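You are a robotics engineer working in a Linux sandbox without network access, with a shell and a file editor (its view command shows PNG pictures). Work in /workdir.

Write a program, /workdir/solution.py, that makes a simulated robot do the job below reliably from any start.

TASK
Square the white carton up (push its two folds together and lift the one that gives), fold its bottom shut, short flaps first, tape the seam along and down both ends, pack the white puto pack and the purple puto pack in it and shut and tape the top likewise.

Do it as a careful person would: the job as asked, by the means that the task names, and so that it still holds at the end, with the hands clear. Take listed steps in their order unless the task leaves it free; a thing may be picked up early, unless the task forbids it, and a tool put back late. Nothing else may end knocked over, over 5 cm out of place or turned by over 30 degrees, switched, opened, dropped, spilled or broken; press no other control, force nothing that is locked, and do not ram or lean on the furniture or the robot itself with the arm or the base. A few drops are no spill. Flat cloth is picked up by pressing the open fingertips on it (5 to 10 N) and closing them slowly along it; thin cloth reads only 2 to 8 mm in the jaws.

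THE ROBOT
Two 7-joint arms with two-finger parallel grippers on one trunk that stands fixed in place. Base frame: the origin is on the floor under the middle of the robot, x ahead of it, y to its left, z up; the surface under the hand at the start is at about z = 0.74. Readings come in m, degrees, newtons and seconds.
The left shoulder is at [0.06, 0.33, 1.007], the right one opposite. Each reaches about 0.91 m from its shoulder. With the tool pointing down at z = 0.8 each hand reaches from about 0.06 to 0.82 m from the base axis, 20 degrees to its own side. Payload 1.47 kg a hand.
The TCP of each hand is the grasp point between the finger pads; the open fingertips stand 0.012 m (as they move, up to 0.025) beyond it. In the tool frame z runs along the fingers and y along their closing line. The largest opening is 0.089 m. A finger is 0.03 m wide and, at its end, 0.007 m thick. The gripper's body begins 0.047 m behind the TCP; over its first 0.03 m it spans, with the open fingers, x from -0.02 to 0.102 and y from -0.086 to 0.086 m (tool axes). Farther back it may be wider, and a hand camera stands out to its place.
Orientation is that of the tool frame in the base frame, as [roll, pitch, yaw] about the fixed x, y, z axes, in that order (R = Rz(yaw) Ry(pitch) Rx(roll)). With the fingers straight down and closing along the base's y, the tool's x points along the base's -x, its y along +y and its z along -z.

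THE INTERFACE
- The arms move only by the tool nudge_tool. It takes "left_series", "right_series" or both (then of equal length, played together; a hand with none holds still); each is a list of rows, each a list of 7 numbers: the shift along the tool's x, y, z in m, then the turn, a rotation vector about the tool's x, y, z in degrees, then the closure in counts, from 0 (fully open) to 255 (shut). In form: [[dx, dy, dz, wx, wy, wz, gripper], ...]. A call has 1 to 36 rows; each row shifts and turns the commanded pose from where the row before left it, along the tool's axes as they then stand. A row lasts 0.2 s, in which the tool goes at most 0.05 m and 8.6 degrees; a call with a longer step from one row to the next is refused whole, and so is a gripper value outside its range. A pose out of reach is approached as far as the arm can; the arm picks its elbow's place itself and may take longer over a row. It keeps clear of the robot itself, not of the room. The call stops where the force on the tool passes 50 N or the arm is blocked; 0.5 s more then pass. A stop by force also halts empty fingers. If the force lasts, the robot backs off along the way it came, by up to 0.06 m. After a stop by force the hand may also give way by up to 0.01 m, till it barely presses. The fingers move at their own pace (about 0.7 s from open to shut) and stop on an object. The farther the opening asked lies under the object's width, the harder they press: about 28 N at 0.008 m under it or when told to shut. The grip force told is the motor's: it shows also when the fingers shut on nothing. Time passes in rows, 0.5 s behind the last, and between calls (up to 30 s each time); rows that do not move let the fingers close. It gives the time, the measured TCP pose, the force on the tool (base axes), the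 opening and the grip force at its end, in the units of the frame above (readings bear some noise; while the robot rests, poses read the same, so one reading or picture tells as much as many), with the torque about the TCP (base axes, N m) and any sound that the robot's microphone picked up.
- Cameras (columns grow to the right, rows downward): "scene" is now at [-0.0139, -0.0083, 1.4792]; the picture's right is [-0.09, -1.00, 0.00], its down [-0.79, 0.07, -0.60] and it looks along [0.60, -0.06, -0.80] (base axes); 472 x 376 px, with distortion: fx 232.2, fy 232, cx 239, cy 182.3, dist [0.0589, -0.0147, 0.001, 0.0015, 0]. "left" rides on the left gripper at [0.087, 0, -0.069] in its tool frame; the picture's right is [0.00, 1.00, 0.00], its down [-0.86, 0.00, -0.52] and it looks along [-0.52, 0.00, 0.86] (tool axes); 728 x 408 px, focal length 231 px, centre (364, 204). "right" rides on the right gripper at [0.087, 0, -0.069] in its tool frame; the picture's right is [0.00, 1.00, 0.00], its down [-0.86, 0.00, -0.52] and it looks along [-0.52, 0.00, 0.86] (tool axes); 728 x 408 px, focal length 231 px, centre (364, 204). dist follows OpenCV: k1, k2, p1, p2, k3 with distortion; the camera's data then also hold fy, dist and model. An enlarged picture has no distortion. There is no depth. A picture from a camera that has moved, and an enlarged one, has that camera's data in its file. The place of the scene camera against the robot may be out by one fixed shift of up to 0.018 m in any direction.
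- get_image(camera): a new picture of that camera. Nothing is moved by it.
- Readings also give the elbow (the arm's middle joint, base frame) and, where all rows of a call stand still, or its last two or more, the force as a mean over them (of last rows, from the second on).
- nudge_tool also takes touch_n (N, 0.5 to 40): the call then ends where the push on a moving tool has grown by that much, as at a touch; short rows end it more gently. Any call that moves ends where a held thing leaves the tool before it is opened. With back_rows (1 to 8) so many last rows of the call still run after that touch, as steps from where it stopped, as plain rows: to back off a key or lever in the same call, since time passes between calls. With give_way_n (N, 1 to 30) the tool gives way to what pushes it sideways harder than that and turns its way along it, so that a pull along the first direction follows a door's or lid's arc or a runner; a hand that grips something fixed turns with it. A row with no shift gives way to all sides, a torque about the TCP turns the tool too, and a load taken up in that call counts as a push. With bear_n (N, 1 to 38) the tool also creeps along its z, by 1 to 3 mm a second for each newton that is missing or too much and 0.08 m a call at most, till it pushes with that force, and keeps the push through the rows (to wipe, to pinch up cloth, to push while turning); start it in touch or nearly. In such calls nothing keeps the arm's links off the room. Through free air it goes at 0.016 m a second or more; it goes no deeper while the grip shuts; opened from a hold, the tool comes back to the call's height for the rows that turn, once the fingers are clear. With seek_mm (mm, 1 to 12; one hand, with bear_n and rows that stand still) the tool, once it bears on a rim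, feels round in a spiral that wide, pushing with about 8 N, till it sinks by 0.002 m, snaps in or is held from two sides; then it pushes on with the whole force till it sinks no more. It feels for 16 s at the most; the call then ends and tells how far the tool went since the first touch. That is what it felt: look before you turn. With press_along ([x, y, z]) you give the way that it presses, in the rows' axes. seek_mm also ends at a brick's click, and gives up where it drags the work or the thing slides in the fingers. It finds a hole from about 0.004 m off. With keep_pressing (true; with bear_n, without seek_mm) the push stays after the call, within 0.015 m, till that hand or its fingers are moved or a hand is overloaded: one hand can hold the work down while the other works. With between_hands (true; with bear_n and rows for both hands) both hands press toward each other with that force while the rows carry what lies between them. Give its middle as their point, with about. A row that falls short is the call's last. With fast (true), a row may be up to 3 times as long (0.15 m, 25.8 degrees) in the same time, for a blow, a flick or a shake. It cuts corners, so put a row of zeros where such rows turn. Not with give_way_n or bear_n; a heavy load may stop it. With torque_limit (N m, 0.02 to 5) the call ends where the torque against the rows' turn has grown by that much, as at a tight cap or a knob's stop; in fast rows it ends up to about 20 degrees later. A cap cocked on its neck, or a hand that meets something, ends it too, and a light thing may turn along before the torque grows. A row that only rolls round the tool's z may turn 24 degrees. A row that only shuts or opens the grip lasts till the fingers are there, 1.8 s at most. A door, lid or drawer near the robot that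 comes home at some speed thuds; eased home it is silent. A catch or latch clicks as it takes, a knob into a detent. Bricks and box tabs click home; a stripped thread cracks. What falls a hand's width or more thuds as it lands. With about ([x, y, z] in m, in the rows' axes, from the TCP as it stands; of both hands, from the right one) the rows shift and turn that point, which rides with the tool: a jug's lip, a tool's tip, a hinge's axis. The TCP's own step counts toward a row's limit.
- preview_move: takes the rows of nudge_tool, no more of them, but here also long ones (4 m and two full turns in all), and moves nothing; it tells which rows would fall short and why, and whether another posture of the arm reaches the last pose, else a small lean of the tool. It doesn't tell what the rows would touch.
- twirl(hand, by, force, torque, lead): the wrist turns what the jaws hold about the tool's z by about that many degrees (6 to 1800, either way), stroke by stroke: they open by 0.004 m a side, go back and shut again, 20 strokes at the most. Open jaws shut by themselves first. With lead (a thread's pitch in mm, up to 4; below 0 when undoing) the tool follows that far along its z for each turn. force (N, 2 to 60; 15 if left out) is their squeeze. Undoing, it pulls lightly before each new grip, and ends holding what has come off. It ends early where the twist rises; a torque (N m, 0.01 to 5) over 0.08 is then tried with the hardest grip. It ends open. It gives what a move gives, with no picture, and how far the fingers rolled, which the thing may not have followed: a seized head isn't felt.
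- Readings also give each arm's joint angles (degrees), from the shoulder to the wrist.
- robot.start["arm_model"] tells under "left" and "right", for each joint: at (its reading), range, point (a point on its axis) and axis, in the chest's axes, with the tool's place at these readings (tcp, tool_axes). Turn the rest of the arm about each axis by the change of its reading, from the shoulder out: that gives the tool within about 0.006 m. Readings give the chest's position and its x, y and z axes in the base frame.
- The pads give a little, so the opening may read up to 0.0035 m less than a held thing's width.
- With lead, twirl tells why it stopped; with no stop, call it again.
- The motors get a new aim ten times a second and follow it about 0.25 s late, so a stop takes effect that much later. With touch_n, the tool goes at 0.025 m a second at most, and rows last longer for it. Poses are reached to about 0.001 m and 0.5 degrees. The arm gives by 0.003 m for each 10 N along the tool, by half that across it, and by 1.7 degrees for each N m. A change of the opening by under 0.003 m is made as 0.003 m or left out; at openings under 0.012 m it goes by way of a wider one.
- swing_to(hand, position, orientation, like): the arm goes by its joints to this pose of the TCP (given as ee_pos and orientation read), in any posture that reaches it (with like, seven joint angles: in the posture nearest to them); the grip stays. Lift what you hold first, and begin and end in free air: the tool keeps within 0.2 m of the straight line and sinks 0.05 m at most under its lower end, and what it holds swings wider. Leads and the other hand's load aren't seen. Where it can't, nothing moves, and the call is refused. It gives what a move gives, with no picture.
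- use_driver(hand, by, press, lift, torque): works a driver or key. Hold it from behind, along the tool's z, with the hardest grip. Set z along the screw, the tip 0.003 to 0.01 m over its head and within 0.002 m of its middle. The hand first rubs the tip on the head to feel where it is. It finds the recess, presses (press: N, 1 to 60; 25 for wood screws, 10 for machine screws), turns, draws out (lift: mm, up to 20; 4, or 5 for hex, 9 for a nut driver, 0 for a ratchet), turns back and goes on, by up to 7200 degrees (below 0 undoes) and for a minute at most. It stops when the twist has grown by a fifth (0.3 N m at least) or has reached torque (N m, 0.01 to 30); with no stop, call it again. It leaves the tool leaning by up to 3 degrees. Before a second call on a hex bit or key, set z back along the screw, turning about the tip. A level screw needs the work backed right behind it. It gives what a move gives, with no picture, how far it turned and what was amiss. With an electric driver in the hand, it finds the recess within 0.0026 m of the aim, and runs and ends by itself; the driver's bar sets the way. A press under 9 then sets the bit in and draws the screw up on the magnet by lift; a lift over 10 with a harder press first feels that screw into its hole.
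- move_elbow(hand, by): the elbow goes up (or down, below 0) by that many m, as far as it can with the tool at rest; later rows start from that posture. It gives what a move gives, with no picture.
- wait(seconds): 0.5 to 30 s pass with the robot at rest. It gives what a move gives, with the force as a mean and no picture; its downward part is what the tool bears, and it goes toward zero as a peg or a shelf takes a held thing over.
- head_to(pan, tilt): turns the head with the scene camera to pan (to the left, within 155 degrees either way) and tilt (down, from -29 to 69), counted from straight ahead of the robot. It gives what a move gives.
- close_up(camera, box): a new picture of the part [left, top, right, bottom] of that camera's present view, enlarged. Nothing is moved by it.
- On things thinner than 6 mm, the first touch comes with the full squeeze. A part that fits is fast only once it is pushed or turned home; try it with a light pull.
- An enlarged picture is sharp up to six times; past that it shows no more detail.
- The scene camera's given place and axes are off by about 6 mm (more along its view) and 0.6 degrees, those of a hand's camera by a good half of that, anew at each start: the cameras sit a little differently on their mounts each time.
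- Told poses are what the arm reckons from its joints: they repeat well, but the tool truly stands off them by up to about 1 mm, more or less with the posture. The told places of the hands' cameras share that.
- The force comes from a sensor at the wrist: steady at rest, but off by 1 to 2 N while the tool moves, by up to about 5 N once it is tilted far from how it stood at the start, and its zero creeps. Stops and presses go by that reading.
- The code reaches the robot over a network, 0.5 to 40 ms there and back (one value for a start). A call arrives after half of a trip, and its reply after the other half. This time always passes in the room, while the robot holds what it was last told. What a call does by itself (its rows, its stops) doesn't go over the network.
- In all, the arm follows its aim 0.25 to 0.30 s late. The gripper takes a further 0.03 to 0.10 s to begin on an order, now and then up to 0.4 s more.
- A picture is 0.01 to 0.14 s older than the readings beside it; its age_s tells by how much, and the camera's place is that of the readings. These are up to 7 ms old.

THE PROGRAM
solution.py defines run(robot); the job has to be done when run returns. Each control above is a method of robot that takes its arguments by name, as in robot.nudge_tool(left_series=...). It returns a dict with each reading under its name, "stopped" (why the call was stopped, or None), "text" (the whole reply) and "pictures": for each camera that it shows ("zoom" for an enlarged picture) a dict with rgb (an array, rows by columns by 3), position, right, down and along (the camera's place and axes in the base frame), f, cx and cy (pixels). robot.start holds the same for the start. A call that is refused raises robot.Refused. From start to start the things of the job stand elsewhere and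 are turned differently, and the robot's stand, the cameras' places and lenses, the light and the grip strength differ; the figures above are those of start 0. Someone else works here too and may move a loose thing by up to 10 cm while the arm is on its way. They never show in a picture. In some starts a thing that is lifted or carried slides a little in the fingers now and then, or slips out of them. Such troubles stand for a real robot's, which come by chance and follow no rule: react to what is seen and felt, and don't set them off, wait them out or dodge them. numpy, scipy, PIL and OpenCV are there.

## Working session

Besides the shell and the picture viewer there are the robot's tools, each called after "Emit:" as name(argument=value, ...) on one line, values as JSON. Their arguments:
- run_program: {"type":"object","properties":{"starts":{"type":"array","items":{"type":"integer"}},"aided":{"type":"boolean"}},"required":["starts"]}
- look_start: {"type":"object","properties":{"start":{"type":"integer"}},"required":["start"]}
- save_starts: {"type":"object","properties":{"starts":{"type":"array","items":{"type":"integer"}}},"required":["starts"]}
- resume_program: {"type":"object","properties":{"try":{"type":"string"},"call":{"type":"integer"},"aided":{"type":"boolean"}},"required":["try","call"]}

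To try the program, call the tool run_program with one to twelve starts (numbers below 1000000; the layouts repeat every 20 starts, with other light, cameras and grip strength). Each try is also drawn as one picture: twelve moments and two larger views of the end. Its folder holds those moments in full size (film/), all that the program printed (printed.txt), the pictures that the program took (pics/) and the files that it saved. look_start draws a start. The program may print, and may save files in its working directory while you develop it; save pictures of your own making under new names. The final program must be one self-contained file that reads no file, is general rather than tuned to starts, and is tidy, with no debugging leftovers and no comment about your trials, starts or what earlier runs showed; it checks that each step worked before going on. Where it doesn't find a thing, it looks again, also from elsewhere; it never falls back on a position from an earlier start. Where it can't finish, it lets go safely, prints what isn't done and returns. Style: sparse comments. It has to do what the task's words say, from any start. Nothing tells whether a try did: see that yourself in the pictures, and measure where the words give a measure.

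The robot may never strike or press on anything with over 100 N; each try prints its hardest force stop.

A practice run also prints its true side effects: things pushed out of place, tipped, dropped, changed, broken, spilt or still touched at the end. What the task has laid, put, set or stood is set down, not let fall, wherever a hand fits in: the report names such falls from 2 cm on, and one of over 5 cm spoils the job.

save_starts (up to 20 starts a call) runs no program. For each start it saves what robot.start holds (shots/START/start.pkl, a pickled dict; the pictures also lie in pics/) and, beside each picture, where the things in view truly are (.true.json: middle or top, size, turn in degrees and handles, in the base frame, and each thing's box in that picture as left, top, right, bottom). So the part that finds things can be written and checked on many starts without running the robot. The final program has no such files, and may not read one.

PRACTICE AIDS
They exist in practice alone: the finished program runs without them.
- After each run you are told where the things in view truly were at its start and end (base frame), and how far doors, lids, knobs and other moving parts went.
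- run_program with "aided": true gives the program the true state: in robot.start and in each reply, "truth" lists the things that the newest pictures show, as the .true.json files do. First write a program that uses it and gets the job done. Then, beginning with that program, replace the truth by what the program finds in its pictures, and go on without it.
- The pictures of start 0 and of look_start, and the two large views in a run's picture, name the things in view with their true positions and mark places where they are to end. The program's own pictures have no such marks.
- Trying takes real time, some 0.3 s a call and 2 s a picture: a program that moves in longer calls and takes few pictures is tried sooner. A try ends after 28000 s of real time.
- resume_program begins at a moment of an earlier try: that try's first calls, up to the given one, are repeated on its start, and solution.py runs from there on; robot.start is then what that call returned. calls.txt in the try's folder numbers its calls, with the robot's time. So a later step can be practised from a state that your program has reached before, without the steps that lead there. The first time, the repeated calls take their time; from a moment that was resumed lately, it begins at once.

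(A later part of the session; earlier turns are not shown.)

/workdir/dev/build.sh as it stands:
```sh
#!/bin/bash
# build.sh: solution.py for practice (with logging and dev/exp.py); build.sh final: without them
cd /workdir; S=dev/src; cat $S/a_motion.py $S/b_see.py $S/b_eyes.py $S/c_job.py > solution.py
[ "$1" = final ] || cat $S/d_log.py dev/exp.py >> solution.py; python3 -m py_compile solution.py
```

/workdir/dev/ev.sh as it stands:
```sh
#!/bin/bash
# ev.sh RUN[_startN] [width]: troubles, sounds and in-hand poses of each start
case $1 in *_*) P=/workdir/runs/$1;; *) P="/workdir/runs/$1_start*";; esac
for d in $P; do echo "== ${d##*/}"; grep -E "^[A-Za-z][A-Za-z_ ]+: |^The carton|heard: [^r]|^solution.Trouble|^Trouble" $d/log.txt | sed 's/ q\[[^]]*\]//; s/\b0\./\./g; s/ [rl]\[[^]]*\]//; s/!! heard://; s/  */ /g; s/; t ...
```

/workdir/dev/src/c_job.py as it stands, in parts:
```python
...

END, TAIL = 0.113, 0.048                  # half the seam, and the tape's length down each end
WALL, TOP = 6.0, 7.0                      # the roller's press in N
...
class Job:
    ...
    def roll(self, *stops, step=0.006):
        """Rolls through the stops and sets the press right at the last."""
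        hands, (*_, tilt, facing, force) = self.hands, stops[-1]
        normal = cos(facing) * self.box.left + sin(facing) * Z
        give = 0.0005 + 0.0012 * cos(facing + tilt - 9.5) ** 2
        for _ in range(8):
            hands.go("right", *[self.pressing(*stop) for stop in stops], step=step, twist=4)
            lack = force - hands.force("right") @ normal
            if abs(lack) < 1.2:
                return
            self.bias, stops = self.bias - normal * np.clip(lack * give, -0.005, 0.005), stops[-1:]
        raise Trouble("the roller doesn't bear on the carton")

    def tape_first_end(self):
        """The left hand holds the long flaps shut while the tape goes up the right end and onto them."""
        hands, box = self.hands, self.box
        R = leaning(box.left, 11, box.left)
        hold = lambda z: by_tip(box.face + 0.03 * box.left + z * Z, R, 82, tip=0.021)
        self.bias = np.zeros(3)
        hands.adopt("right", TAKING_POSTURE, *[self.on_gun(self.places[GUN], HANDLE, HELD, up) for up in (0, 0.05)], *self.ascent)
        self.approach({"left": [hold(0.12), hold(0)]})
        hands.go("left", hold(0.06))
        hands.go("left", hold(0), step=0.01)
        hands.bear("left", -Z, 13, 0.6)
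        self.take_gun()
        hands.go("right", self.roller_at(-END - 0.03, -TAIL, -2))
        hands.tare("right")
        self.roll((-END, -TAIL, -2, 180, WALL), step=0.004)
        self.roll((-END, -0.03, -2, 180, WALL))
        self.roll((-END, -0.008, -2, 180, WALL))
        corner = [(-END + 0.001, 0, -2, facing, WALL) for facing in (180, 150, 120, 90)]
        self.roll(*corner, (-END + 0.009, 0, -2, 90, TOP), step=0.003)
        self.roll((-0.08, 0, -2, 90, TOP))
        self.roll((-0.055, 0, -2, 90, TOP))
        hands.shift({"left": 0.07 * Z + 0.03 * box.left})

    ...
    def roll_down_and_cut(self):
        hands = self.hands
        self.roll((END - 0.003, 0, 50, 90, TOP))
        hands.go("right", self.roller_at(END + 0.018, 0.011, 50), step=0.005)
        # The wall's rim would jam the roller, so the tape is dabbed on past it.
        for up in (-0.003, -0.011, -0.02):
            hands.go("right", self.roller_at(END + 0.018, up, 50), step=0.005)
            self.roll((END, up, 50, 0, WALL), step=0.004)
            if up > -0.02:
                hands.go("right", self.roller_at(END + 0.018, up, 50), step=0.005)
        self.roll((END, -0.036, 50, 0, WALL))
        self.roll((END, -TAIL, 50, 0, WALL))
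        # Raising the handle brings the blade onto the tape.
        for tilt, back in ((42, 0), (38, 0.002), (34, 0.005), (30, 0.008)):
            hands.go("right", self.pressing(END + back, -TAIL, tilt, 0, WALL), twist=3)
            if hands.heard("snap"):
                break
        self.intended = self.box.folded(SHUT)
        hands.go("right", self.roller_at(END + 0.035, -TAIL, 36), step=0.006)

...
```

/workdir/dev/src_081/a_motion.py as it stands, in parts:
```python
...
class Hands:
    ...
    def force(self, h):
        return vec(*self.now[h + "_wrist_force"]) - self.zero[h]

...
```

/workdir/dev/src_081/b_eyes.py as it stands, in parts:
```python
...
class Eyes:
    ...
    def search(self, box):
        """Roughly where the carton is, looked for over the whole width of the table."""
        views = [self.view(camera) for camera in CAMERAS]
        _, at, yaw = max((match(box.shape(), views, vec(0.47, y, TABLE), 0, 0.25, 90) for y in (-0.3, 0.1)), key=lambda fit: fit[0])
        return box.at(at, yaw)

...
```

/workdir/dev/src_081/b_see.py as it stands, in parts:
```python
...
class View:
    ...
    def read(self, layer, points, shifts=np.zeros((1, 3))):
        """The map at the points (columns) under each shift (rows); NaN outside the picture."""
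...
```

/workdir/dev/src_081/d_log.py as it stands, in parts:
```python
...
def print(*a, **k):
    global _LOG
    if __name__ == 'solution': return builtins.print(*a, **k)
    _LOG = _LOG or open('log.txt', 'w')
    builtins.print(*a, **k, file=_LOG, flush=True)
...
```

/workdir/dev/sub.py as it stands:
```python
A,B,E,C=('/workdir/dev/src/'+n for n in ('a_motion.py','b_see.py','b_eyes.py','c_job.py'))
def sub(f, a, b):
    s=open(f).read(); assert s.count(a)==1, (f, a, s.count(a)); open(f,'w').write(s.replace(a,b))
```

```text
truly, at the end (base frame, m): white carton middle [0.573, -0.161, 0.791], turned -90.0 degrees; white carton right top flap middle [0.496, -0.235, 0.838], turned to 90.0 degrees (shut 90.0, open 0.0); red tape gun middle [0.54, -0.416, 0.769], turned 9.0 degrees; white carton right wall middle [0.496, -0.273, 0.791], turned to 89.9 degrees (shut 90.0, open 0.0); white carton left top flap middle [0.496, -0.087, 0.838], turned to 90.0 degrees (shut 90.0, open 0.0); white carton left wall middle [0.496, -0.049, 0.791], turned to 89.9 degrees (shut 90.0, open 0.0); white carton front top flap middle [0.535, -0.161, 0.841], turned to 90.3 degrees (shut 90.0, open 0.0); white carton back top flap middle [0.457, -0.161, 0.841], turned to 90.1 degrees (shut 90.0, open 0.0); white carton back wall middle [0.419, -0.161, 0.791], turned to 90.1 degrees (shut 90.0, open 0.0)
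truly, parts that move: white carton back bottom flap turns from 90 (shut) to 0 (open) degrees: 0 at the start, 0 to 90.3 on the way, 90 at the end; white carton front bottom flap turns from 90 (shut) to 0 (open) degrees: 0 at the start, 0 to 90.3 on the way, 90 at the end; white carton left bottom flap turns from 90 (shut) to 0 (open) degrees: 0 at the start, 0 to 112.5 on the way, 89.7 at the end; white carton back wall turns from 90 (shut) to 0 (open) degrees: 178 at the start, 45.1 to 178 on the way, 90.1 at the end; white carton left wall turns from 90 (shut) to 0 (open) degrees: 2 at the start, 2 to 134.9 on the way, 89.9 at the end; white carton left top flap turns from 90 (shut) to 0 (open) degrees: 0 at the start, 0 to 113.6 on the way, 90 at the end; white carton back top flap turns from 90 (shut) to 0 (open) degrees: 0 at the start, -2.9 to 90.3 on the way, 90.1 at the end; white carton front top flap turns from 90 (shut) to 0 (open) degrees: 0 at the start, -1.9 to 90.3 on the way, 90.3 at the end

start 87: the program ran to its end; ended at 838 s after 491 calls; force stops 0; side effects: none; picture: runs/081_start87/film.png
truly, at the start (base frame, m): white carton middle [0.537, -0.046, 0.741], turned -103.0 degrees; white puto pack middle [0.481, 0.16, 0.762], turned 176.0 degrees; white carton inside top [0.494, -0.035, 0.818], turned -103.0 degrees; purple puto pack middle [0.483, 0.319, 0.762], turned -67.0 degrees; white carton back bottom flap middle [0.417, -0.171, 0.75], turned to 0.0 degrees (shut 90.0, open 0.0); white carton back wall middle [0.503, -0.192, 0.75], turned to 178.0 degrees (shut 90.0, open 0.0); white carton front bottom flap middle [0.452, -0.025, 0.741], turned to 0.0 degrees (shut 90.0, open 0.0); white carton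 left bottom flap middle [0.463, 0.008, 0.748], turned to 0.0 degrees (shut 90.0, open 0.0); white carton back top flap middle [0.588, -0.212, 0.75], turned to 0.0 degrees (shut 90.0, open 0.0); white carton left wall middle [0.545, -0.012, 0.748], turned to 2.0 degrees (shut 90.0, open 0.0); white carton front top flap middle [0.623, -0.066, 0.741], turned to 0.0 degrees (shut 90.0, open 0.0); white carton left top flap middle [0.627, -0.031, 0.748], turned to 0.0 degrees (shut 90.0, open 0.0); red tape gun middle [0.578, -0.458, 0.769], turned 16.0 degrees
truly, at the end (base frame, m): white carton middle [0.579, -0.161, 0.791], turned -90.0 degrees; red tape gun middle [0.58, -0.458, 0.769], turned 15.0 degrees; white carton left top flap middle [0.502, -0.087, 0.838], turned to 89.9 degrees (shut 90.0, open 0.0); white carton right top flap middle [0.502, -0.234, 0.838], turned to 89.9 degrees (shut 90.0, open 0.0); white carton left wall middle [0.502, -0.049, 0.791], turned to 89.9 degrees (shut 90.0, open 0.0); white carton right wall middle [0.502, -0.272, 0.791], turned to 89.9 degrees (shut 90.0, open 0.0); white carton back top flap middle [0.463, -0.161, 0.841], turned to 90.1 degrees (shut 90.0, open 0.0); white carton front top flap middle [0.541, -0.161, 0.841], turned to 90.3 degrees (shut 90.0, open 0.0); white carton back wall middle [0.425, -0.161, 0.791], turned to 90.1 degrees (shut 90.0, open 0.0); carton leaflet middle [0.835, 0.035, 0.873], turned -92.0 degrees
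truly, parts that move: white carton back bottom flap turns from 90 (shut) to 0 (open) degrees: 0 at the start, 0 to 90.3 on the way, 90 at the end; white carton back wall turns from 90 (shut) to 0 (open) degrees: 178 at the start, 45 to 178 on the way, 90.1 at the end; white carton front bottom flap turns from 90 (shut) to 0 (open) degrees: 0 at the start, 0 to 90.3 on the way, 90 at the end; white carton left bottom flap turns from 90 (shut) to 0 (open) degrees: 0 at the start, 0 to 115.5 on the way, 89.7 at the end; white carton back top flap turns from 90 (shut) to 0 (open) degrees: 0 at the start, -3.2 to 90.3 on the way, 90.1 at the end; white carton left wall turns from 90 (shut) to 0 (open) degrees: 2 at the start, 2 to 135 on the way, 89.9 at the end; white carton front top flap turns from 90 (shut) to 0 (open) degrees: 0 at the start, -1.9 to 90.3 on the way, 90.3 at the end; white carton left top flap turns from 90 (shut) to 0 (open) degrees: 0 at the start, 0 to 115.9 on the way, 89.9 at the end
```

```bash
cd /workdir; dev/ev.sh 081 100 | cut -c1-2600; tail -qn1 runs/081_start*/log.txt | sort | uniq -c; python3 dev/tape.py 081
```

```text
== 081_start76
407 roll_down_and_cut:1375 F[.5 6 .2] snap ;798 roll_down_and_cut:1375 F[.5 5.4 -1.1] snap, rip, snap ;The carton is squared, packed, shut and taped.;
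== 081_start77
401 roll_down_and_cut:1375 F[-.3 5.8 -.1] snap ;782 roll_down_and_cut:1375 F[.4 5.3 1.3] snap, rip, snap ;The carton is squared, packed, shut and taped.;
== 081_start78
403 roll_down_and_cut:1375 F[.4 6.6 1.1] snap ;783 roll_down_and_cut:1375 F[.3 6.2 -.9] snap, rip, snap ;The carton is squared, packed, shut and taped.;
== 081_start79
set the white pack aside: a finger came down on the white pack;425 roll_down_and_cut:1375 F[.4 6.1 1 ] snap ;803 roll:1310 F[-.2 6 2.6] snap, rip ;804 roll_down_and_cut:1375 F[.1 6.4 .2] snap ;The carton is squared, packed, shut and taped.;
== 081_start80
419 roll_down_and_cut:1375 F[.1 6.3 -.1] snap ;808 roll:1310 F[-.2 6.1 1.8] snap, rip ;809 roll_down_and_cut:1375 F[.2 5.9 -.4] snap ;The carton is squared, packed, shut and taped.;
== 081_start81
418 roll_down_and_cut:1375 F[-.1 5.4 -.3] snap ;799 roll_down_and_cut:1375 F[.8 6.1 -.6] snap ;The carton is squared, packed, shut and taped.;
== 081_start82
426 roll_down_and_cut:1375 F[.9 6.1 .8] snap ;818 roll_down_and_cut:1375 F[0 6.4 .4] snap, rip, snap ;The carton is squared, packed, shut and taped.;
== 081_start83
388 roll:1310 F[.2 -.5 .7] snap ;tape the bottom: the roller doesn't bear on the carton;tape the bottom: (right hand): the held thing left the tool;598 roll:1310 F[.4 -.7 .2] snap ;tape the bottom: the roller doesn't bear on the carton;719 roll:1310 F[.1 .2 -.3] snap ;tape the bottom: the roller doesn't bear on the carton;841 roll:1310 F[0 -.6 .3] snap ;tape the bottom: the roller doesn't bear on the carton;961 roll:1310 F[.7 -.3 .2] snap ;tape the bottom: the roller doesn't bear on the carton;1081 roll:1310 F[.1 0 .1] snap ;tape the bottom: the roller doesn't bear on the carton;1204 roll:1310 F[-.5 -.4 -.1] snap ;tape the bottom: the roller doesn't bear on the carton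;1360 roll_down_and_cut:1375 F[.8 5.8 2.1] snap ;tape the top: the roller doesn't bear on the carton;1731 put_gun:1282 F[-.2 -.2 .2] snap ;1816 roll:1310 F[.3 -5.2 -1.3] snap, rip ;tape the top: the roller doesn't bear on the carton;1855 put_gun:1282 F[.3 -.2 -.5] snap ;tape the top: the tape gun isn't seen in the hand;tape the top: the left hand finds nothing to bear on;2135 free_hand:1405 F[1.5 -.9 0 ] snap ;2235 roll:1310 F[-.2 -.3 7.6] snap, rip ;2285 roll:1310 F[.6 5.3 2.4] snap, rip ;2286 roll_down_and_cut:1375 F[.9 4.9 1.3] snap ;tape the top: the tape doesn't cover the seam and both ends;2364 roll:1310 F[-.3 -.9 7.4] snap, rip ;2415 roll:1310 F[.3 5 2.7] snap, rip ;2416 roll_down_and_cut:1375 F[1.2 5.9 1.7] snap ;tape the top: the tape doesn't cover the seam and both ends;2486 roll:1310 F[-.4 -5.2 -.6] snap, rip ;tape the top: the roller doesn't bear on the carton;2504 free_hand:1405 F[-.6 .6 .1] snap ;2642 roll_down_and_cut:1375 F[1.9 5.5 .7] snap, rip, snap ;The carton is squared, packed, shut and taped.;
== 081_start84
404 roll_down_and_cut:1375 F[.9 6.5 .6] snap ;779 roll_down_and_cut:1375 F[1.2 4.9 -.2] snap ;The carton is squared, packed, shut and taped.;
== 081_start85
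415 roll_down_and_cut:1375 F[-1.1 6.8 -.6] snap ;792 roll:1310 F[-1.2 6.1 .4] snap, rip ;793 roll_down_and_cut:1375 F[-.9 6.1 -.9] snap ;The carton is squared, packed, shut and taped.;
== 081_start86
401 roll_down_and_cut:1375 F[.2 6.7 .6] snap ;787 roll_down_and_cut:1375 F[.4 6.6 -.6] snap, rip, snap, rip, snap ;The carton is squared, packed, shut and taped.;
== 081_start87
408 roll_down_and_cut:1375 F[.3 5.7 -.6] snap ;780 roll:1310 F[-.4 4.7 1 ] snap, rip ;782 roll_down_and_cut:1375 F[.5 5.6 -.2] snap ;The carton is squared, packed, shut and taped.;
     12 The carton is squared, packed, shut and taped.
081_start76 inv seam 0.96 tail 59 inv seam 0.96 tail 58 upr seam 1.00 tail 109 upr seam 1.00 tail 5
081_start77 inv seam 1.00 tail 62 inv seam 1.00 tail 61 upr seam 1.00 tail 106 upr seam 1.00 tail 104
081_start78 inv seam 1.00 tail 62 inv seam 1.00 tail 5 upr seam 1.00 tail 109 upr seam 1.00 tail 5
081_start79 inv seam 0.98 tail 60 inv seam 0.97 tail 61 upr seam 1.00 tail 109 upr seam 0.99 tail 107
081_start80 inv seam 1.00 tail 62 inv seam 1.00 tail 62 upr seam 1.00 tail 108 upr seam 0.99 tail 106
081_start81 inv seam 1.00 tail 61 inv seam 1.00 tail 5 upr seam 1.00 tail 107 upr seam 0.99 tail 106
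081_start82 inv seam 1.00 tail 61 inv seam 1.00 tail 63 upr seam 1.00 tail 110 upr seam 1.00 tail 5
081_start83 inv seam 1.00 tail 62 inv seam 1.00 tail 62 upr seam 1.00 tail 105 upr seam 1.00 tail 107
081_start84 inv seam 1.00 tail 62 inv seam 1.00 tail 62 upr seam 1.00 tail 110 upr seam 1.00 tail 109
081_start85 inv seam 1.00 tail 61 inv seam 1.00 tail 5 upr seam 1.00 tail 106 upr seam 0.99 tail 104
081_start86 inv seam 0.99 tail 60 inv seam 1.00 tail 63 upr seam 1.00 tail 110 upr seam 1.00 tail 106
081_start87 inv seam 1.00 tail 62 inv seam 0.98 tail 60 upr seam 1.00 tail 110 upr seam 0.99 tail 107
```

View /workdir/dev/m.png

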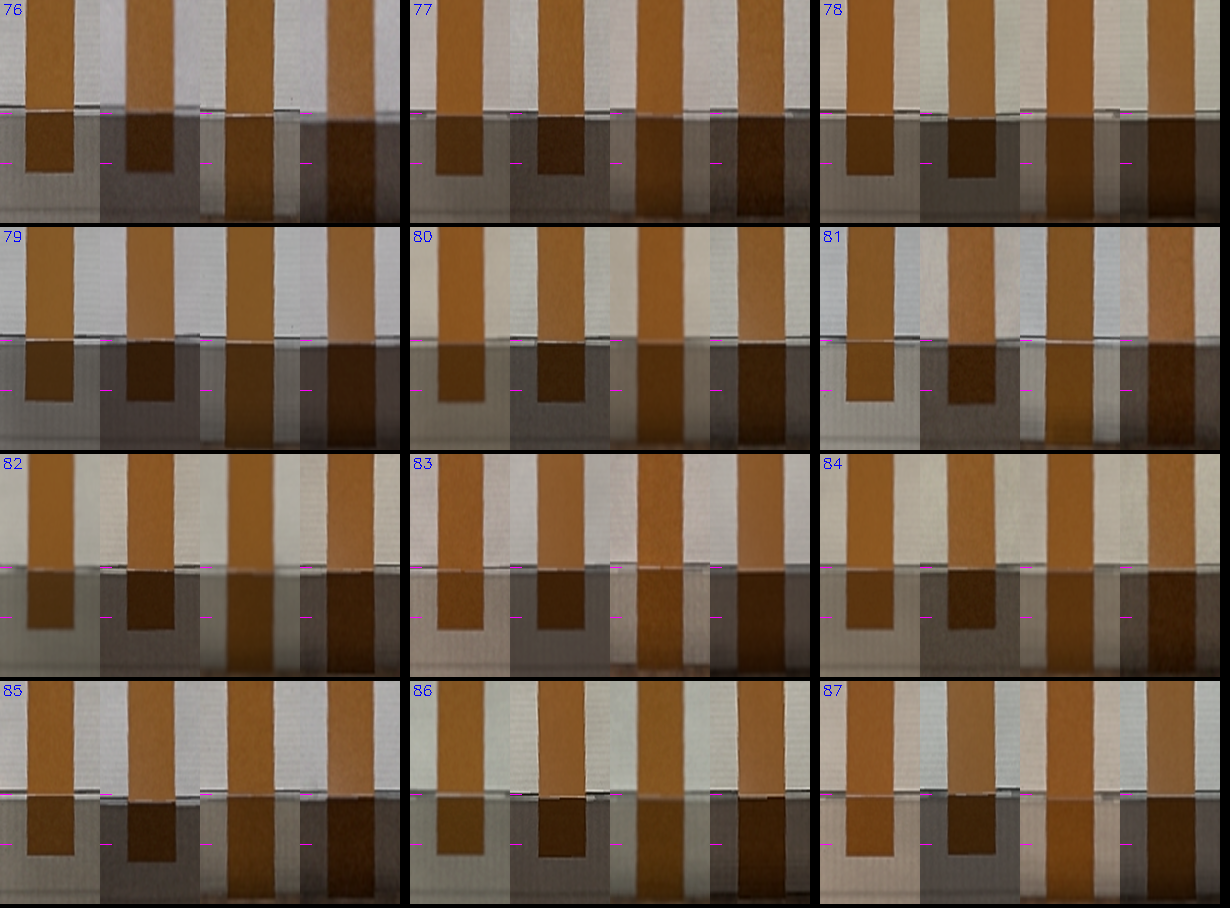

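```bash
cd /workdir; L=runs/081_start83/log.txt; a=$(grep -n -m1 "held_gun" $L | cut -d: -f1); sed -n "$((a-12)),$((a+48))p" $L | sed 's/ q\[[^]]*\]//g; s/\b0\./\./g' | cut -c1-130; grep -E "held_gun" $L | awk '{printf "%s %s %s%s%s%s; ",$1,$4,$6,$7,$8,$9}'
```

```text
333 look:787 l[.41 .101 1.079] F[.5 -1.3 .2] r[.41 -.421 1.08 ] F[.4 -2.2 -.8]  
   V63 carton inverted [ .409 -.157] -.1
339 tape_first_end:1323 SW r[.436 -.48 1.03 ] F[-.1 -1.3 -.4]  
340 approach:799 l[.408 -.124 1.06 ] F[.4 .1 .2]  
342 tape_first_end:1325 l[.409 -.123 .998] F[-.2 -.1 -.3]  
344 tape_first_end:1326 l[.41 -.124 .943] F[-.4 .7 7.7] e[1 -1 5]  
345 tape_first_end:1327 l[.41 -.124 .94 ] F[-.2 .7 7.8] e[1 -1 5]  
346 tape_first_end:1327 l[.41 -.124 .939] F[-1.3 1.9 11.8] e[1 -1 7]  
348 take_gun:1258 r[.437 -.481 .869] F[.2 -1.2 -1 ]  
349 grip_gun:1140 r[.434 -.474 .82 ] F[.2 -1.8 -.8]  
352 grip_gun:1141 r[.434 -.474 .77 ] F[-.3 -1.7 -.7]  
353 grip_gun:1143 r[.434 -.473 .77 ] F[.5 -2.1 -.5]  
   V67 held_gun pitch .0 grip [-6. -1.  7.]
355 take_gun:1265 r[.435 -.46 1.04 ] F[-.1 -1.2 -4.6]  
358 take_gun:1267 SW r[.434 -.46 1.04 ] F[-.3 -1.7 -5.3]  
   V68 held_gun pitch -3.0 grip [-8.  1.  5.]
360 tape_first_end:1329 r[.411 -.342 1.068] F[-.2 -2.1 -5.1]  
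362 roll:1310 r[.411 -.315 1.07 ] F[.1 -4.4 .4] !! heard: rip  
363 roll:1310 r[.411 -.313 1.07 ] F[.5 -5.3 .7]  
364 roll:1310 r[.411 -.313 1.087] F[.3 -5.2 -.5] e[-1 -2 -1] !! heard: rip  
365 roll:1310 r[.411 -.313 1.109] F[-.3 -5 0 ] !! heard: rip  
368 roll:1310 r[.411 -.304 1.129] F[.2 -6.2 6.3] e[-0 -2 4] !! heard: rip  
369 roll:1310 r[.411 -.281 1.131] F[.4 -8.1 10.1] e[0 -3 7]  
370 roll:1310 r[.411 -.281 1.131] F[1.1 -7.5 7.1] e[0 -3 5]  
372 roll:1310 r[.411 -.255 1.132] F[1.4 -7.8 8 ] e[0 -2 5]  
374 tape_first_end:1338 l[.408 -.093 1.002] F[-.4 -.1 -.5]  
374 tape_first_end:1338 l[.408 -.093 1.002] F[-.4 -.1 -.5]  
376 tape_second_end:1348 l[.436 .179 1.1 ] F[-.5 -.2 -.1]  
384 tape_second_end:1349 SW l[.486 .18 1.1 ] F[-.3 1.7 -.5]  
385 roll:1310 r[.411 -.183 1.131] F[.1 -.4 .7]  
386 roll:1310 r[.411 -.182 1.128] F[.1 -.3 .5]  
387 roll:1310 r[.411 -.183 1.125] F[0 -.4 .5]  
388 roll:1310 r[.411 -.183 1.121] F[.2 -.5 .7] !! heard: snap  
388 roll:1310 r[.411 -.183 1.118] F[.4 -.1 .3]  
389 roll:1310 r[.411 -.183 1.114] F[.1 -.2 .2]  
390 roll:1310 r[.411 -.182 1.111] F[.3 -.4 0 ]  
391 roll:1310 r[.411 -.182 1.107] F[.2 -.6 .2]  
tape the bottom: the roller doesn't bear on the carton
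392 free_hand:1403 r[.412 -.184 1.109] F[.3 .1 .2]  
394 free_hand:1405 r[.412 -.184 1.208] F[0 .3 .4]  
396 put_gun:1282 r[.435 -.459 1.038] F[0 -.1 .1]  
400 put_gun:1283 SW r[.435 -.46 1.039] F[.2 .1 .1]  
   V69 held_gun pitch -2.0 grip [-18.  -1.   4.]
402 put_gun:1286 r[.423 -.476 .786] F[0 .5 .7]  
404 put_gun:1287 r[.423 -.476 .768] F[0 .2 2.5] row 5 (right hand): touch 
405 leave_gun:1151 r[.423 -.476 .769] F[-.5 -1.1 7.2]  
406 leave_gun:1152 r[.386 -.48 .811] F[-.1 .1 4.7]  
409 leave_gun:1153 r[.386 -.478 1.031] F[-.4 .3 4.6] e[1 2 -0]  
410 free_hand:1411 r[.364 -.48 1.051] F[.1 .6 4.1] e[1 2 -0]  
411 free_hand:1412 r[.364 -.481 1.07 ] F[-.2 .4 4 ] e[1 2 -0]  
415 look:787 SW l[.409 .102 1.08 ] F[-.5 .1 -.3]  
418 look:787 l[.41 .102 1.08 ] F[-.4 .1 -.1] r[.411 -.416 1.08 ] F[-.5 2.5 4.3] e[2 2 -0]  
   V72 carton inverted [ .41 -.01] -.2
422 look:787 SW r[.41 -.27 1.08] F[.3 .2 .4]  
423 look:787 l[.41 .25 1.08] F[-.1 .1 -.1]  
   V75 carton inverted [ .411 -.009] -.9
   V75 taped False
428 find_gun:769 r[.45 -.451 1.06 ] F[-.1 -2 -.6]  
   V76 thing tape gun right [ .49  -.451] 5 s=.56
435 approach:799 l[.414 .197 1.041] F[-.8 .8 .5] r[.407 -.215 1.041] F[-.2 3.7 1.5]  
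437 carry:1028 l[.414 .152 .881] F[0 -.2 -.2] r[.408 -.17 .881] F[-.2 .2 -.4]  
V67 0.0 [-6.-1.7.]; V68 -3.0 [-8.1.5.]; V69 -2.0 [-18.-1.4.]; V86 -0.5 [-6.-1.7.]; V97 0.0 [-6.-1.8.]; V98 -3.0 [-8.0.5.]; V99 -2.0 [-11.-0.4.]; V116 0.0 [-6.-1.7.]; V117 -2.5 [-8.1.5.]; V118 -2.0 [-11.-1.6.]; V135 -0.5 [-6.-1.7.]; V136 -3.5 [-8.1.5.]; V137 -2.5 [-16.-1.5.]; V154 0.0 [-6.-1.8.]; V155 -3.0 [-9.0.5.]; V156 -4.0 [-13.-0.7.]; V173 0.0 [-6.-1.7.]; V174 -2.5 [-8.1.5.]; V175 -5.0 [-10.-0.8.]; V192 -0.5 [-6.-1.6.]; V193 -6.0 [-16.1.8.]; V194 -6.5 [-19.-0.7.]; V211 0.0 [-4.-1.7.]; V212 -3.5 [-6.1.4.]; V213 -3.5 [-8.-1.6.]; V278 -0.5 [-6.-1.6.]; V279 -2.5 [-8.1.4.]; V280 -2.5 [-10.-1.6.]; V297 0.0 [-5.-1.8.]; V298 -3.5 [-7.1.4.]; V299 -4.0 [-10.-1.5.]; V316 0.0 [-6.-1.7.]; V328 -0.5 [-6.-1.6.]; V329 -4.0 [-14.1.5.]; V330 -4.0 [-17.-1.6.]; V347 -0.5 [-6.-1.6.]; V348 -6.5 [-10.1.8.]; V349 -6.5 [-12.-0.9.]; V360 0.0 [-6.-1.7.]; V361 -3.0 [-8.1.5.]; V362 -3.5 [-17.-0.5.]; V373 -0.5 [-7.-0.6.]; V374 -3.0 [-8.1.4.]; V375 -3.5 [-16.-0.5.]; V389 0.0 [-6.-1.8.]; V390 -9.5 [-12.1.11.]; V391 -10.0 [-13.-0.12.]; 
```

```bash
cd /workdir; for s in 82 85; do L=runs/081_start$s/log.txt; a=$(grep -n -m1 "held_gun" $L | cut -d: -f1); sed -n "$((a)),$((a+26))p" $L | grep -E "roll:|held" | sed 's/ q\[[^]]*\]//g; s/\b0\./\./g' | cut -c1-100; echo; done; python3 - <<'EOF'
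import glob,re
for f in sorted(glob.glob('/workdir/runs/0[678]*_start*/log.txt')):
    if f[14:17] not in ('066','073','081'): continue
    L=open(f).read().split('\n'); o=[]
    for i,l in enumerate(L):
        if 'tape_first_end' in l and ' l[' in l and 'roll:' in L[i-1]:
            F=re.search(r'F\[([^\]]*)\]',L[i-1])[1].split(); p=[re.search(r'pitch (\S+)',x)[1] for x in L[i-30:i] if 'held_gun' in x]
            o.append(f'{F[1]}/{F[2]}({",".join(p)})')
    print(f[14:-8].replace('_start','.'),*o[:4],end=' | ')
EOF
```

```text
   V65 held_gun pitch .0 grip [-5.  4.  9.]
   V66 held_gun pitch -2.5 grip [-6.  5.  7.]
362 roll:1310 r[.413 -.316 1.069] F[.2 -5.2 1.2] e[0 -2 -0] !! heard: rip  
364 roll:1310 r[.413 -.315 1.087] F[0 -5.4 -.3] !! heard: rip  
365 roll:1310 r[.413 -.316 1.108] F[.7 -4.5 .1] e[0 -2 -1] !! heard: rip  
366 roll:1310 r[.413 -.313 1.109] F[.6 -6.3 1 ] e[-0 -2 -0]  
368 roll:1310 r[.413 -.304 1.126] F[.1 -7 5 ] e[0 -3 2] !! heard: rip  
369 roll:1310 r[.413 -.304 1.126] F[.1 -7.1 6.8] e[0 -3 3]  
370 roll:1310 r[.413 -.281 1.129] F[.2 -9.7 10.9] e[0 -4 6]  
371 roll:1310 r[.413 -.281 1.13 ] F[.5 -9.1 8.4] e[1 -4 4]  
372 roll:1310 r[.413 -.281 1.13 ] F[.3 -9 8.7] e[1 -4 4]  
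373 roll:1310 r[.413 -.278 1.129] F[.3 -1.7 5.4] e[0 -1 2] !! heard: rip  
374 roll:1310 r[.413 -.278 1.129] F[.5 -1.4 7.4] e[-0 -1 3]  
375 roll:1310 r[.412 -.253 1.129] F[0 -1.5 8.2] e[-0 -0 3] !! heard: rip  
390 roll:1310 r[.412 -.183 1.134] F[0 -.8 2 ]  
391 roll:1310 r[.412 -.181 1.133] F[-.4 -1.1 8.8] e[-0 1 5] !! heard: rip  
392 roll:1310 r[.412 -.181 1.133] F[-.3 -1.4 8.9] e[-0 1 4]  
393 roll:1310 r[.412 -.181 1.133] F[-.1 -1.4 7.7] e[-0 1 3]  
394 roll:1310 r[.411 -.111 1.13 ] F[.3 -1.1 7.8] e[-0 1 3] !! heard: rip  
396 roll:1310 r[.41 -.045 1.119] F[.2 -1.4 7.1] e[-1 1 2] !! heard: rip  

   V65 held_gun pitch .0 grip [-3.  1.  2.]
   V66 held_gun pitch .0 grip [-3.  4.  2.]
356 roll:1310 r[.411 -.311 1.068] F[-.6 -7.6 .4] e[-1 -2 -1] !! heard: rip  
357 roll:1310 r[.411 -.313 1.067] F[-.6 -5.8 -.3]  
358 roll:1310 r[.411 -.313 1.086] F[-.8 -5.6 -.2] !! heard: rip  
359 roll:1310 r[.411 -.313 1.107] F[-.7 -5.3 -.9] e[-0 -1 -2] !! heard: rip  
362 roll:1310 r[.411 -.302 1.123] F[-.5 -.2 2.3] !! heard: rip  
363 roll:1310 r[.41 -.302 1.123] F[-.4 -.8 6.7] e[-1 -0 2]  
364 roll:1310 r[.411 -.278 1.123] F[-.6 -.9 7.1] e[-0 0 2] !! heard: rip  
366 roll:1310 r[.411 -.253 1.123] F[-.7 -.9 7.9] e[-0 0 2] !! heard: rip  
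379 roll:1310 r[.411 -.183 1.127] F[-.2 .2 1.2]  
380 roll:1310 r[.411 -.182 1.127] F[-.6 .3 6.8] e[-0 1 4] !! heard: rip  
382 roll:1310 r[.411 -.112 1.123] F[-1 .1 7.2] e[-0 1 4] !! heard: rip  
384 roll:1310 r[.411 -.047 1.113] F[-1 .1 5.8] e[-0 0 3] !! heard: rip  
385 roll:1310 r[.411 .016 1.096] F[-1.1 .3 6.4] e[-0 0 2] !! heard: rip  
387 roll:1310 r[.411 .075 1.075] F[-1.4 .4 5.7] e[0 0 2] !! heard: rip  
388 roll:1310 r[.411 .075 1.075] F[-1.5 1.2 7.2] e[1 0 3]  

066.45 -1.1/6.9(0.0,-0.5) -1.7/7.2(0.0,0.0) | 066.47 -1.2/6.6(-0.5,-0.5) -0.9/6.9(-0.5,0.0) | 066.49 -1.3/7.3(0.0,0.0) -1.2/7.4(0.0,-3.0) | 066.51 -0.9/6.3(0.5,-1.5) -1.3/7.8(0.5,-0.5) | 066.52 -0.8/7.4(0.0,-1.0) -0.4/7.1(0.5,-2.0) | 066.53 -0.9/7.7(0.0,-2.5) -0.8/7.2(0.0,-2.5) | 066.54 -0.7/7.3(0.0,0.0) -1.2/7.3(0.0,0.5) | 066.55 -0.9/6.9(0.0,-4.0) -0.4/7.5(-0.5,-0.5) | 066.56 -0.8/7.5(0.0,0.0) -1/7.3(0.0,-0.5) | 066.57 -0.3/7.6(0.5,-0.5) -1.1/7.1(0.5,0.0) | 066.58 -0.8/7(0.0,-1.0) -1.4/7(0.5,-0.5) | 066.63 -1/7.3(0.0,-0.5) -0.8/7.8(0.0,-0.5) | 073.64 -0.4/7.9(0.5,-0.5) | 073.65 -1.2/7.1(0.0,0.0) -0.6/7.1(0.0,0.0) | 073.66 -0.9/7.4(0.0,-1.0) -0.7/7.6(0.0,-1.0) | 073.67 -0.6/6.5(0.0,0.0) -0.9/7.2(0.5,0.0) | 073.68 -1.3/7.5(0.5,-0.5) -0.7/6.9(0.5,-2.0) | 073.69 -1.2/7.5(0.0,-1.0) -1.5/7.4(0.0,-3.0) | 073.70 | 073.71 -0.7/6.8(0.5,-0.5) -0.6/7.5(0.5,-0.5) | 073.72 -0.8/7(0.0,-0.5) -0.3/7(0.0,-0.5) | 073.73 -0.7/6.9(0.0,-2.0) -1.5/7.5(0.5,-1.5) | 073.74 -0.7/7.9(0.0,0.0) -0.8/7.4(0.5,0.0) | 073.75 -0.7/7.7(0.0,-2.5) -0.7/6.9(0.0,-3.5) | 081.76 -1/6.8(0.0,-0.5) -0.5/7.7(0.0,-1.0) | 081.77 -0.3/7.7(0.0,-2.5) -1/7.7(0.0,-5.0) | 081.78 -0.8/6.6(0.0,-3.5) 0.1/7.4(0.0,-3.0) | 081.79 -0.6/7.1(0.5,-2.0) -1/7.4(0.5,0.0) | 081.80 -1.3/7.1(0.5,0.0) -0.6/8.1(0.0,-0.5) | 081.81 -1.4/6.8(0.0,0.5) -1.6/7.3(0.5,0.5) | 081.82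 -1.5/8.2(0.0,-2.5) -0.7/7(0.0,-3.0) | 081.83 -7.8/8(0.0,-3.0) -8.3/7.7(0.0,-3.0) -7.3/7.5(0.0,-2.5) -7.9/8(-0.5,-3.5) | 081.84 -1.1/7.4(0.0,-2.5) -1.1/6.7(0.5,-3.0) | 081.85 -0.9/7.9(0.0,0.0) -0.9/7.3(0.0,0.0) | 081.86 -0.2/7.2(0.5,-0.5) -1.5/7.4(0.0,-0.5) | 081.87 -0.5/7(0.5,-0.5) -0.9/7.4(0.0,-2.0) | 
```

```bash
cd /workdir/dev; python3 - <<'EOF'
from sub import *
sub(C,'''            lack = force - hands.force("right") @ normal
            if abs(lack) < 1.2:''','''            # A roller that is caught on the rim would drag the carton; eased off, it climbs over.
            caught = facing == 90 and hands.force("right") @ self.box.left < -4
            lack = -6 if caught else force - hands.force("right") @ normal
            if abs(lack) < 1.2:''')
sub(C,'''        corner = [(-END + 0.001, 0, -2, facing, WALL) for facing in (180, 150, 120, 90)]
        self.roll(*corner, (-END + 0.009, 0, -2, 90, TOP), step=0.003)
''','''        corner = [(-END + 0.001, 0.003, -2, facing, WALL) for facing in (180, 150, 120, 90)]
        self.roll(*corner, (-END + 0.009, 0.003, -2, 90, TOP), step=0.003)
        self.bias += 0.003 * Z
''')
EOF
cd ..; grep -B12 -A6 "a finger came down" runs/081_start79/log.txt | sed 's/ q\[[^]]*\]//g; s/\b0\./\./g' | cut -c1-120; python3 - <<'EOF'
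import glob,re,numpy as np
# drag on top and the height correction needed at the corner
for f in sorted(glob.glob('/workdir/runs/0[678]*_start*/log.txt')):
    if f[14:17] not in ('066','073','081'): continue
    L=open(f).read().split('\n'); o=[]
    for i,l in enumerate(L):
        if 'tape_first_end' in l and ' l[' in l and 'roll:' in L[i-1]:
            R=[]; j=i-1
            while 'roll:' in L[j]: 
                m=re.search(r'r\[([^\]]*)\] F\[([^\]]*)\]',L[j]); R.insert(0,np.array((m[1]+' '+m[2]).split(),float)); j-=1
            R=np.array(R); top=R[R[:,2]>R[-1,2]-.009]
            o.append(f'{top[0,5]:.0f}N/{top[:,4].min():.0f}')
    print(f[14:-8].replace('_start','.'),*o[:2],end=' | ')
EOF
```

```text
64 set_pack:863 l[.464 .48 .831] F[-.9 .1 -.9]  
68 set_pack:864 l[.464 .48 .771] F[-.7 .2 -.7] row 13 (left hand): touch 
69 set_pack:868 l[.464 .48 .771] F[-.7 -.1 .5]  
70 set_pack:869 l[.464 .48 .91 ] F[-.6 .2 .4]  
73 find_pack:756 l[.564 .134 1.06 ] F[0 -.7 .6]  
   V15 thing white pack right [.602 .136] 2 s=1.00
75 take_pack:838 l[.602 .135 .912] F[-.6 .7 1 ]  
   V16 thing white pack right [.602 .132] 2 s=1.02
76 take_pack:838 l[.601 .133 .839] F[.4 -.4 -1 ]  
   V17 thing white pack right [.612 .124] 2 s=.99
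78 take_pack:849 l[.603 .133 .815] F[-.4 -.4 -.5]  
79 take_pack:850 l[.602 .133 .797] F[-.5 1 1.2] row 7 (left hand): touch 
set the white pack aside: a finger came down on the white pack
80 free_hand:1411 l[.602 .133 .827] F[-.7 .4 -.3]  
83 free_hand:1412 l[.602 .133 1.069] F[-.5 .2 -.7]  
86 look:787 l[.493 .099 1.079] F[-.7 -.2 -.6] r[.494 -.42 1.079] F[.3 .3 -1.4]  
   V20 carton flat [ .494 -.172] -27.6
91 find_pack:756 l[.562 .132 1.061] F[.4 -.8 .3]  
   V21 thing white pack right [.67  .092] 3 s=1.01
066.45 5N/-2 4N/-2 | 066.47 5N/-1 2N/-1 | 066.49 5N/-1 4N/-1 | 066.51 0N/-1 2N/-2 | 066.52 7N/-1 7N/-0 | 066.53 7N/-5 6N/-6 | 066.54 0N/-1 0N/-1 | 066.55 5N/-1 3N/-0 | 066.56 6N/-1 7N/-1 | 066.57 7N/-1 5N/-1 | 066.58 7N/-1 6N/-1 | 066.63 5N/-1 4N/-1 | 073.64 7N/-1 | 073.65 2N/-1 2N/-1 | 073.66 5N/-1 5N/-1 | 073.67 5N/-1 6N/-1 | 073.68 0N/-1 -0N/-1 | 073.69 7N/-1 6N/-10 | 073.70 | 073.71 7N/-1 7N/-1 | 073.72 5N/-1 4N/-1 | 073.73 6N/-7 7N/-5 | 073.74 3N/-1 4N/-1 | 073.75 6N/-10 7N/-10 | 081.76 7N/-1 6N/-1 | 081.77 6N/-1 7N/-1 | 081.78 6N/-9 5N/-8 | 081.79 0N/-1 2N/-1 | 081.80 3N/-1 0N/-1 | 081.81 2N/-1 5N/-2 | 081.82 5N/-10 6N/-9 | 081.83 6N/-8 6N/-8 | 081.84 7N/-9 5N/-10 | 081.85 2N/-1 4N/-1 | 081.86 7N/-0 4N/-2 | 081.87 3N/-1 0N/-1 | 
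```

```bash
cd /workdir/dev; python3 - <<'EOF'
from sub import *
sub(C,'''        corner = [(-END + 0.001, 0.003, -2, facing, WALL) for facing in (180, 150, 120, 90)]
        self.roll(*corner, (-END + 0.009, 0.003, -2, 90, TOP), step=0.003)
        self.bias += 0.003 * Z
''','''        corner = [(-END + 0.001, 0, -2, facing, WALL) for facing in (180, 150, 120, 90)]
        self.bias += 0.003 * Z
        self.roll(*corner, (-END + 0.009, 0, -2, 90, TOP), step=0.003)
''')
sub(C,"END, TAIL = 0.113, 0.048                  # half the seam, and the tape's length down each end","END, TAIL = 0.113, 0.043                  # half the seam, and how far the roller goes down each end")
sub(C,"self.roll((END, -0.036, 50, 0, WALL))","self.roll((END, -0.032, 50, 0, WALL))")
sub(C,"self.roll((-END, -0.03, -2, 180, WALL))","self.roll((-END, -0.026, -2, 180, WALL))")
EOF
cd ..; dev/build.sh; cat dev/tape.py
```

```text
"""tape.py RUN...: rectified top and end faces at each positive/negative tape check; tail lengths in mm."""
import sys,glob,re,pickle,cv2,numpy as np
sys.path.insert(0,'/workdir'); import solution as M
def pic(d,n):
    v=pickle.load(open(f'{d}/view{n:03d}.pkl','rb')); p=dict(v['pics'][v['camera']]); p['rgb']=cv2.imdecode(p['rgb'],1); return p
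def warp(p,o,u,v,w,h):
    a,b=np.meshgrid(np.arange(w),np.arange(h)); P=o+a[...,None]*u*.001+b[...,None]*v*.001-np.array(p['position'])
    z=P@p['along']; return cv2.remap(np.ascontiguousarray(p['rgb']),np.float32(p['cx']+p['f']*(P@p['right'])/z),np.float32(p['cy']+p['f']*(P@p['down'])/z),cv2.INTER_CUBIC)
rows=[]
for d in [x for r in sys.argv[1:] for x in sorted(glob.glob(f'/workdir/runs/{r}*'))]:
    L=open(d+'/log.txt').read().splitlines(); row=[]; o=d.split('/')[-1]
    for i,l in enumerate(L):
        m=re.match(r'\s+V(\d+) taped True',l)
        if not m or 'carton' not in L[i-1]: continue
        n=int(m[1]); k=re.search(r'carton (\w+) \[\s*(\S+)\s+(\S+)\s*\] (\S+)',L[i-1]); box=M.Box(M.vec(float(k[2]),float(k[3])),float(k[4]),k[1])
        tiles=[]
        for cam,out in ((n-2,box.left),(n-1,-box.left)):
            p=pic(d,cam); at=M.refine(box.folded(M.SHUT).shape() if k[1]=='upright' else M.Box(box.centre,box.yaw,k[1],M.SHUT,0).shape(),M.View(p),box.centre,box.yaw)[1]
            f=box.face+at-box.centre
            top=warp(p,f-.05*box.far,box.far,out,100,113); end=warp(p,f+.113*out-.05*box.far,box.far,-M.Z,100,110)
            im=np.vstack([top,end]); lg=np.log(np.float32(im[:,38:62])+6).mean(1); amber=(lg[:,1]-lg[:,2])>.35
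            t=amber[113:]; o+=f" {k[1][:3]} seam {amber[:113].mean():.2f} tail {np.argmin(np.r_[t[5:],False])+5}"
            im=np.uint8(np.clip(np.float32(im)*170/np.percentile(im,90),0,255)); im[[113,163],:12]=(255,0,255); tiles.append(im)
        row+=tiles
    print(o); row=(row+[np.zeros((223,100,3),np.uint8)]*4)[:2]+row[-2:] if row else [np.zeros((223,100,3),np.uint8)]*4
    im=np.hstack(row); cv2.putText(im,d.split('start')[-1],(2,14),0,.5,(0,0,255),1); rows.append(np.pad(im,((0,4),(0,10),(0,0))))
rows+=[np.zeros_like(rows[0])]*(-len(rows)%3)
cv2.imwrite('/workdir/dev/m.png',np.vstack([np.hstack(rows[i:i+3]) for i in range(0,len(rows),3)])[...,::-1])
```

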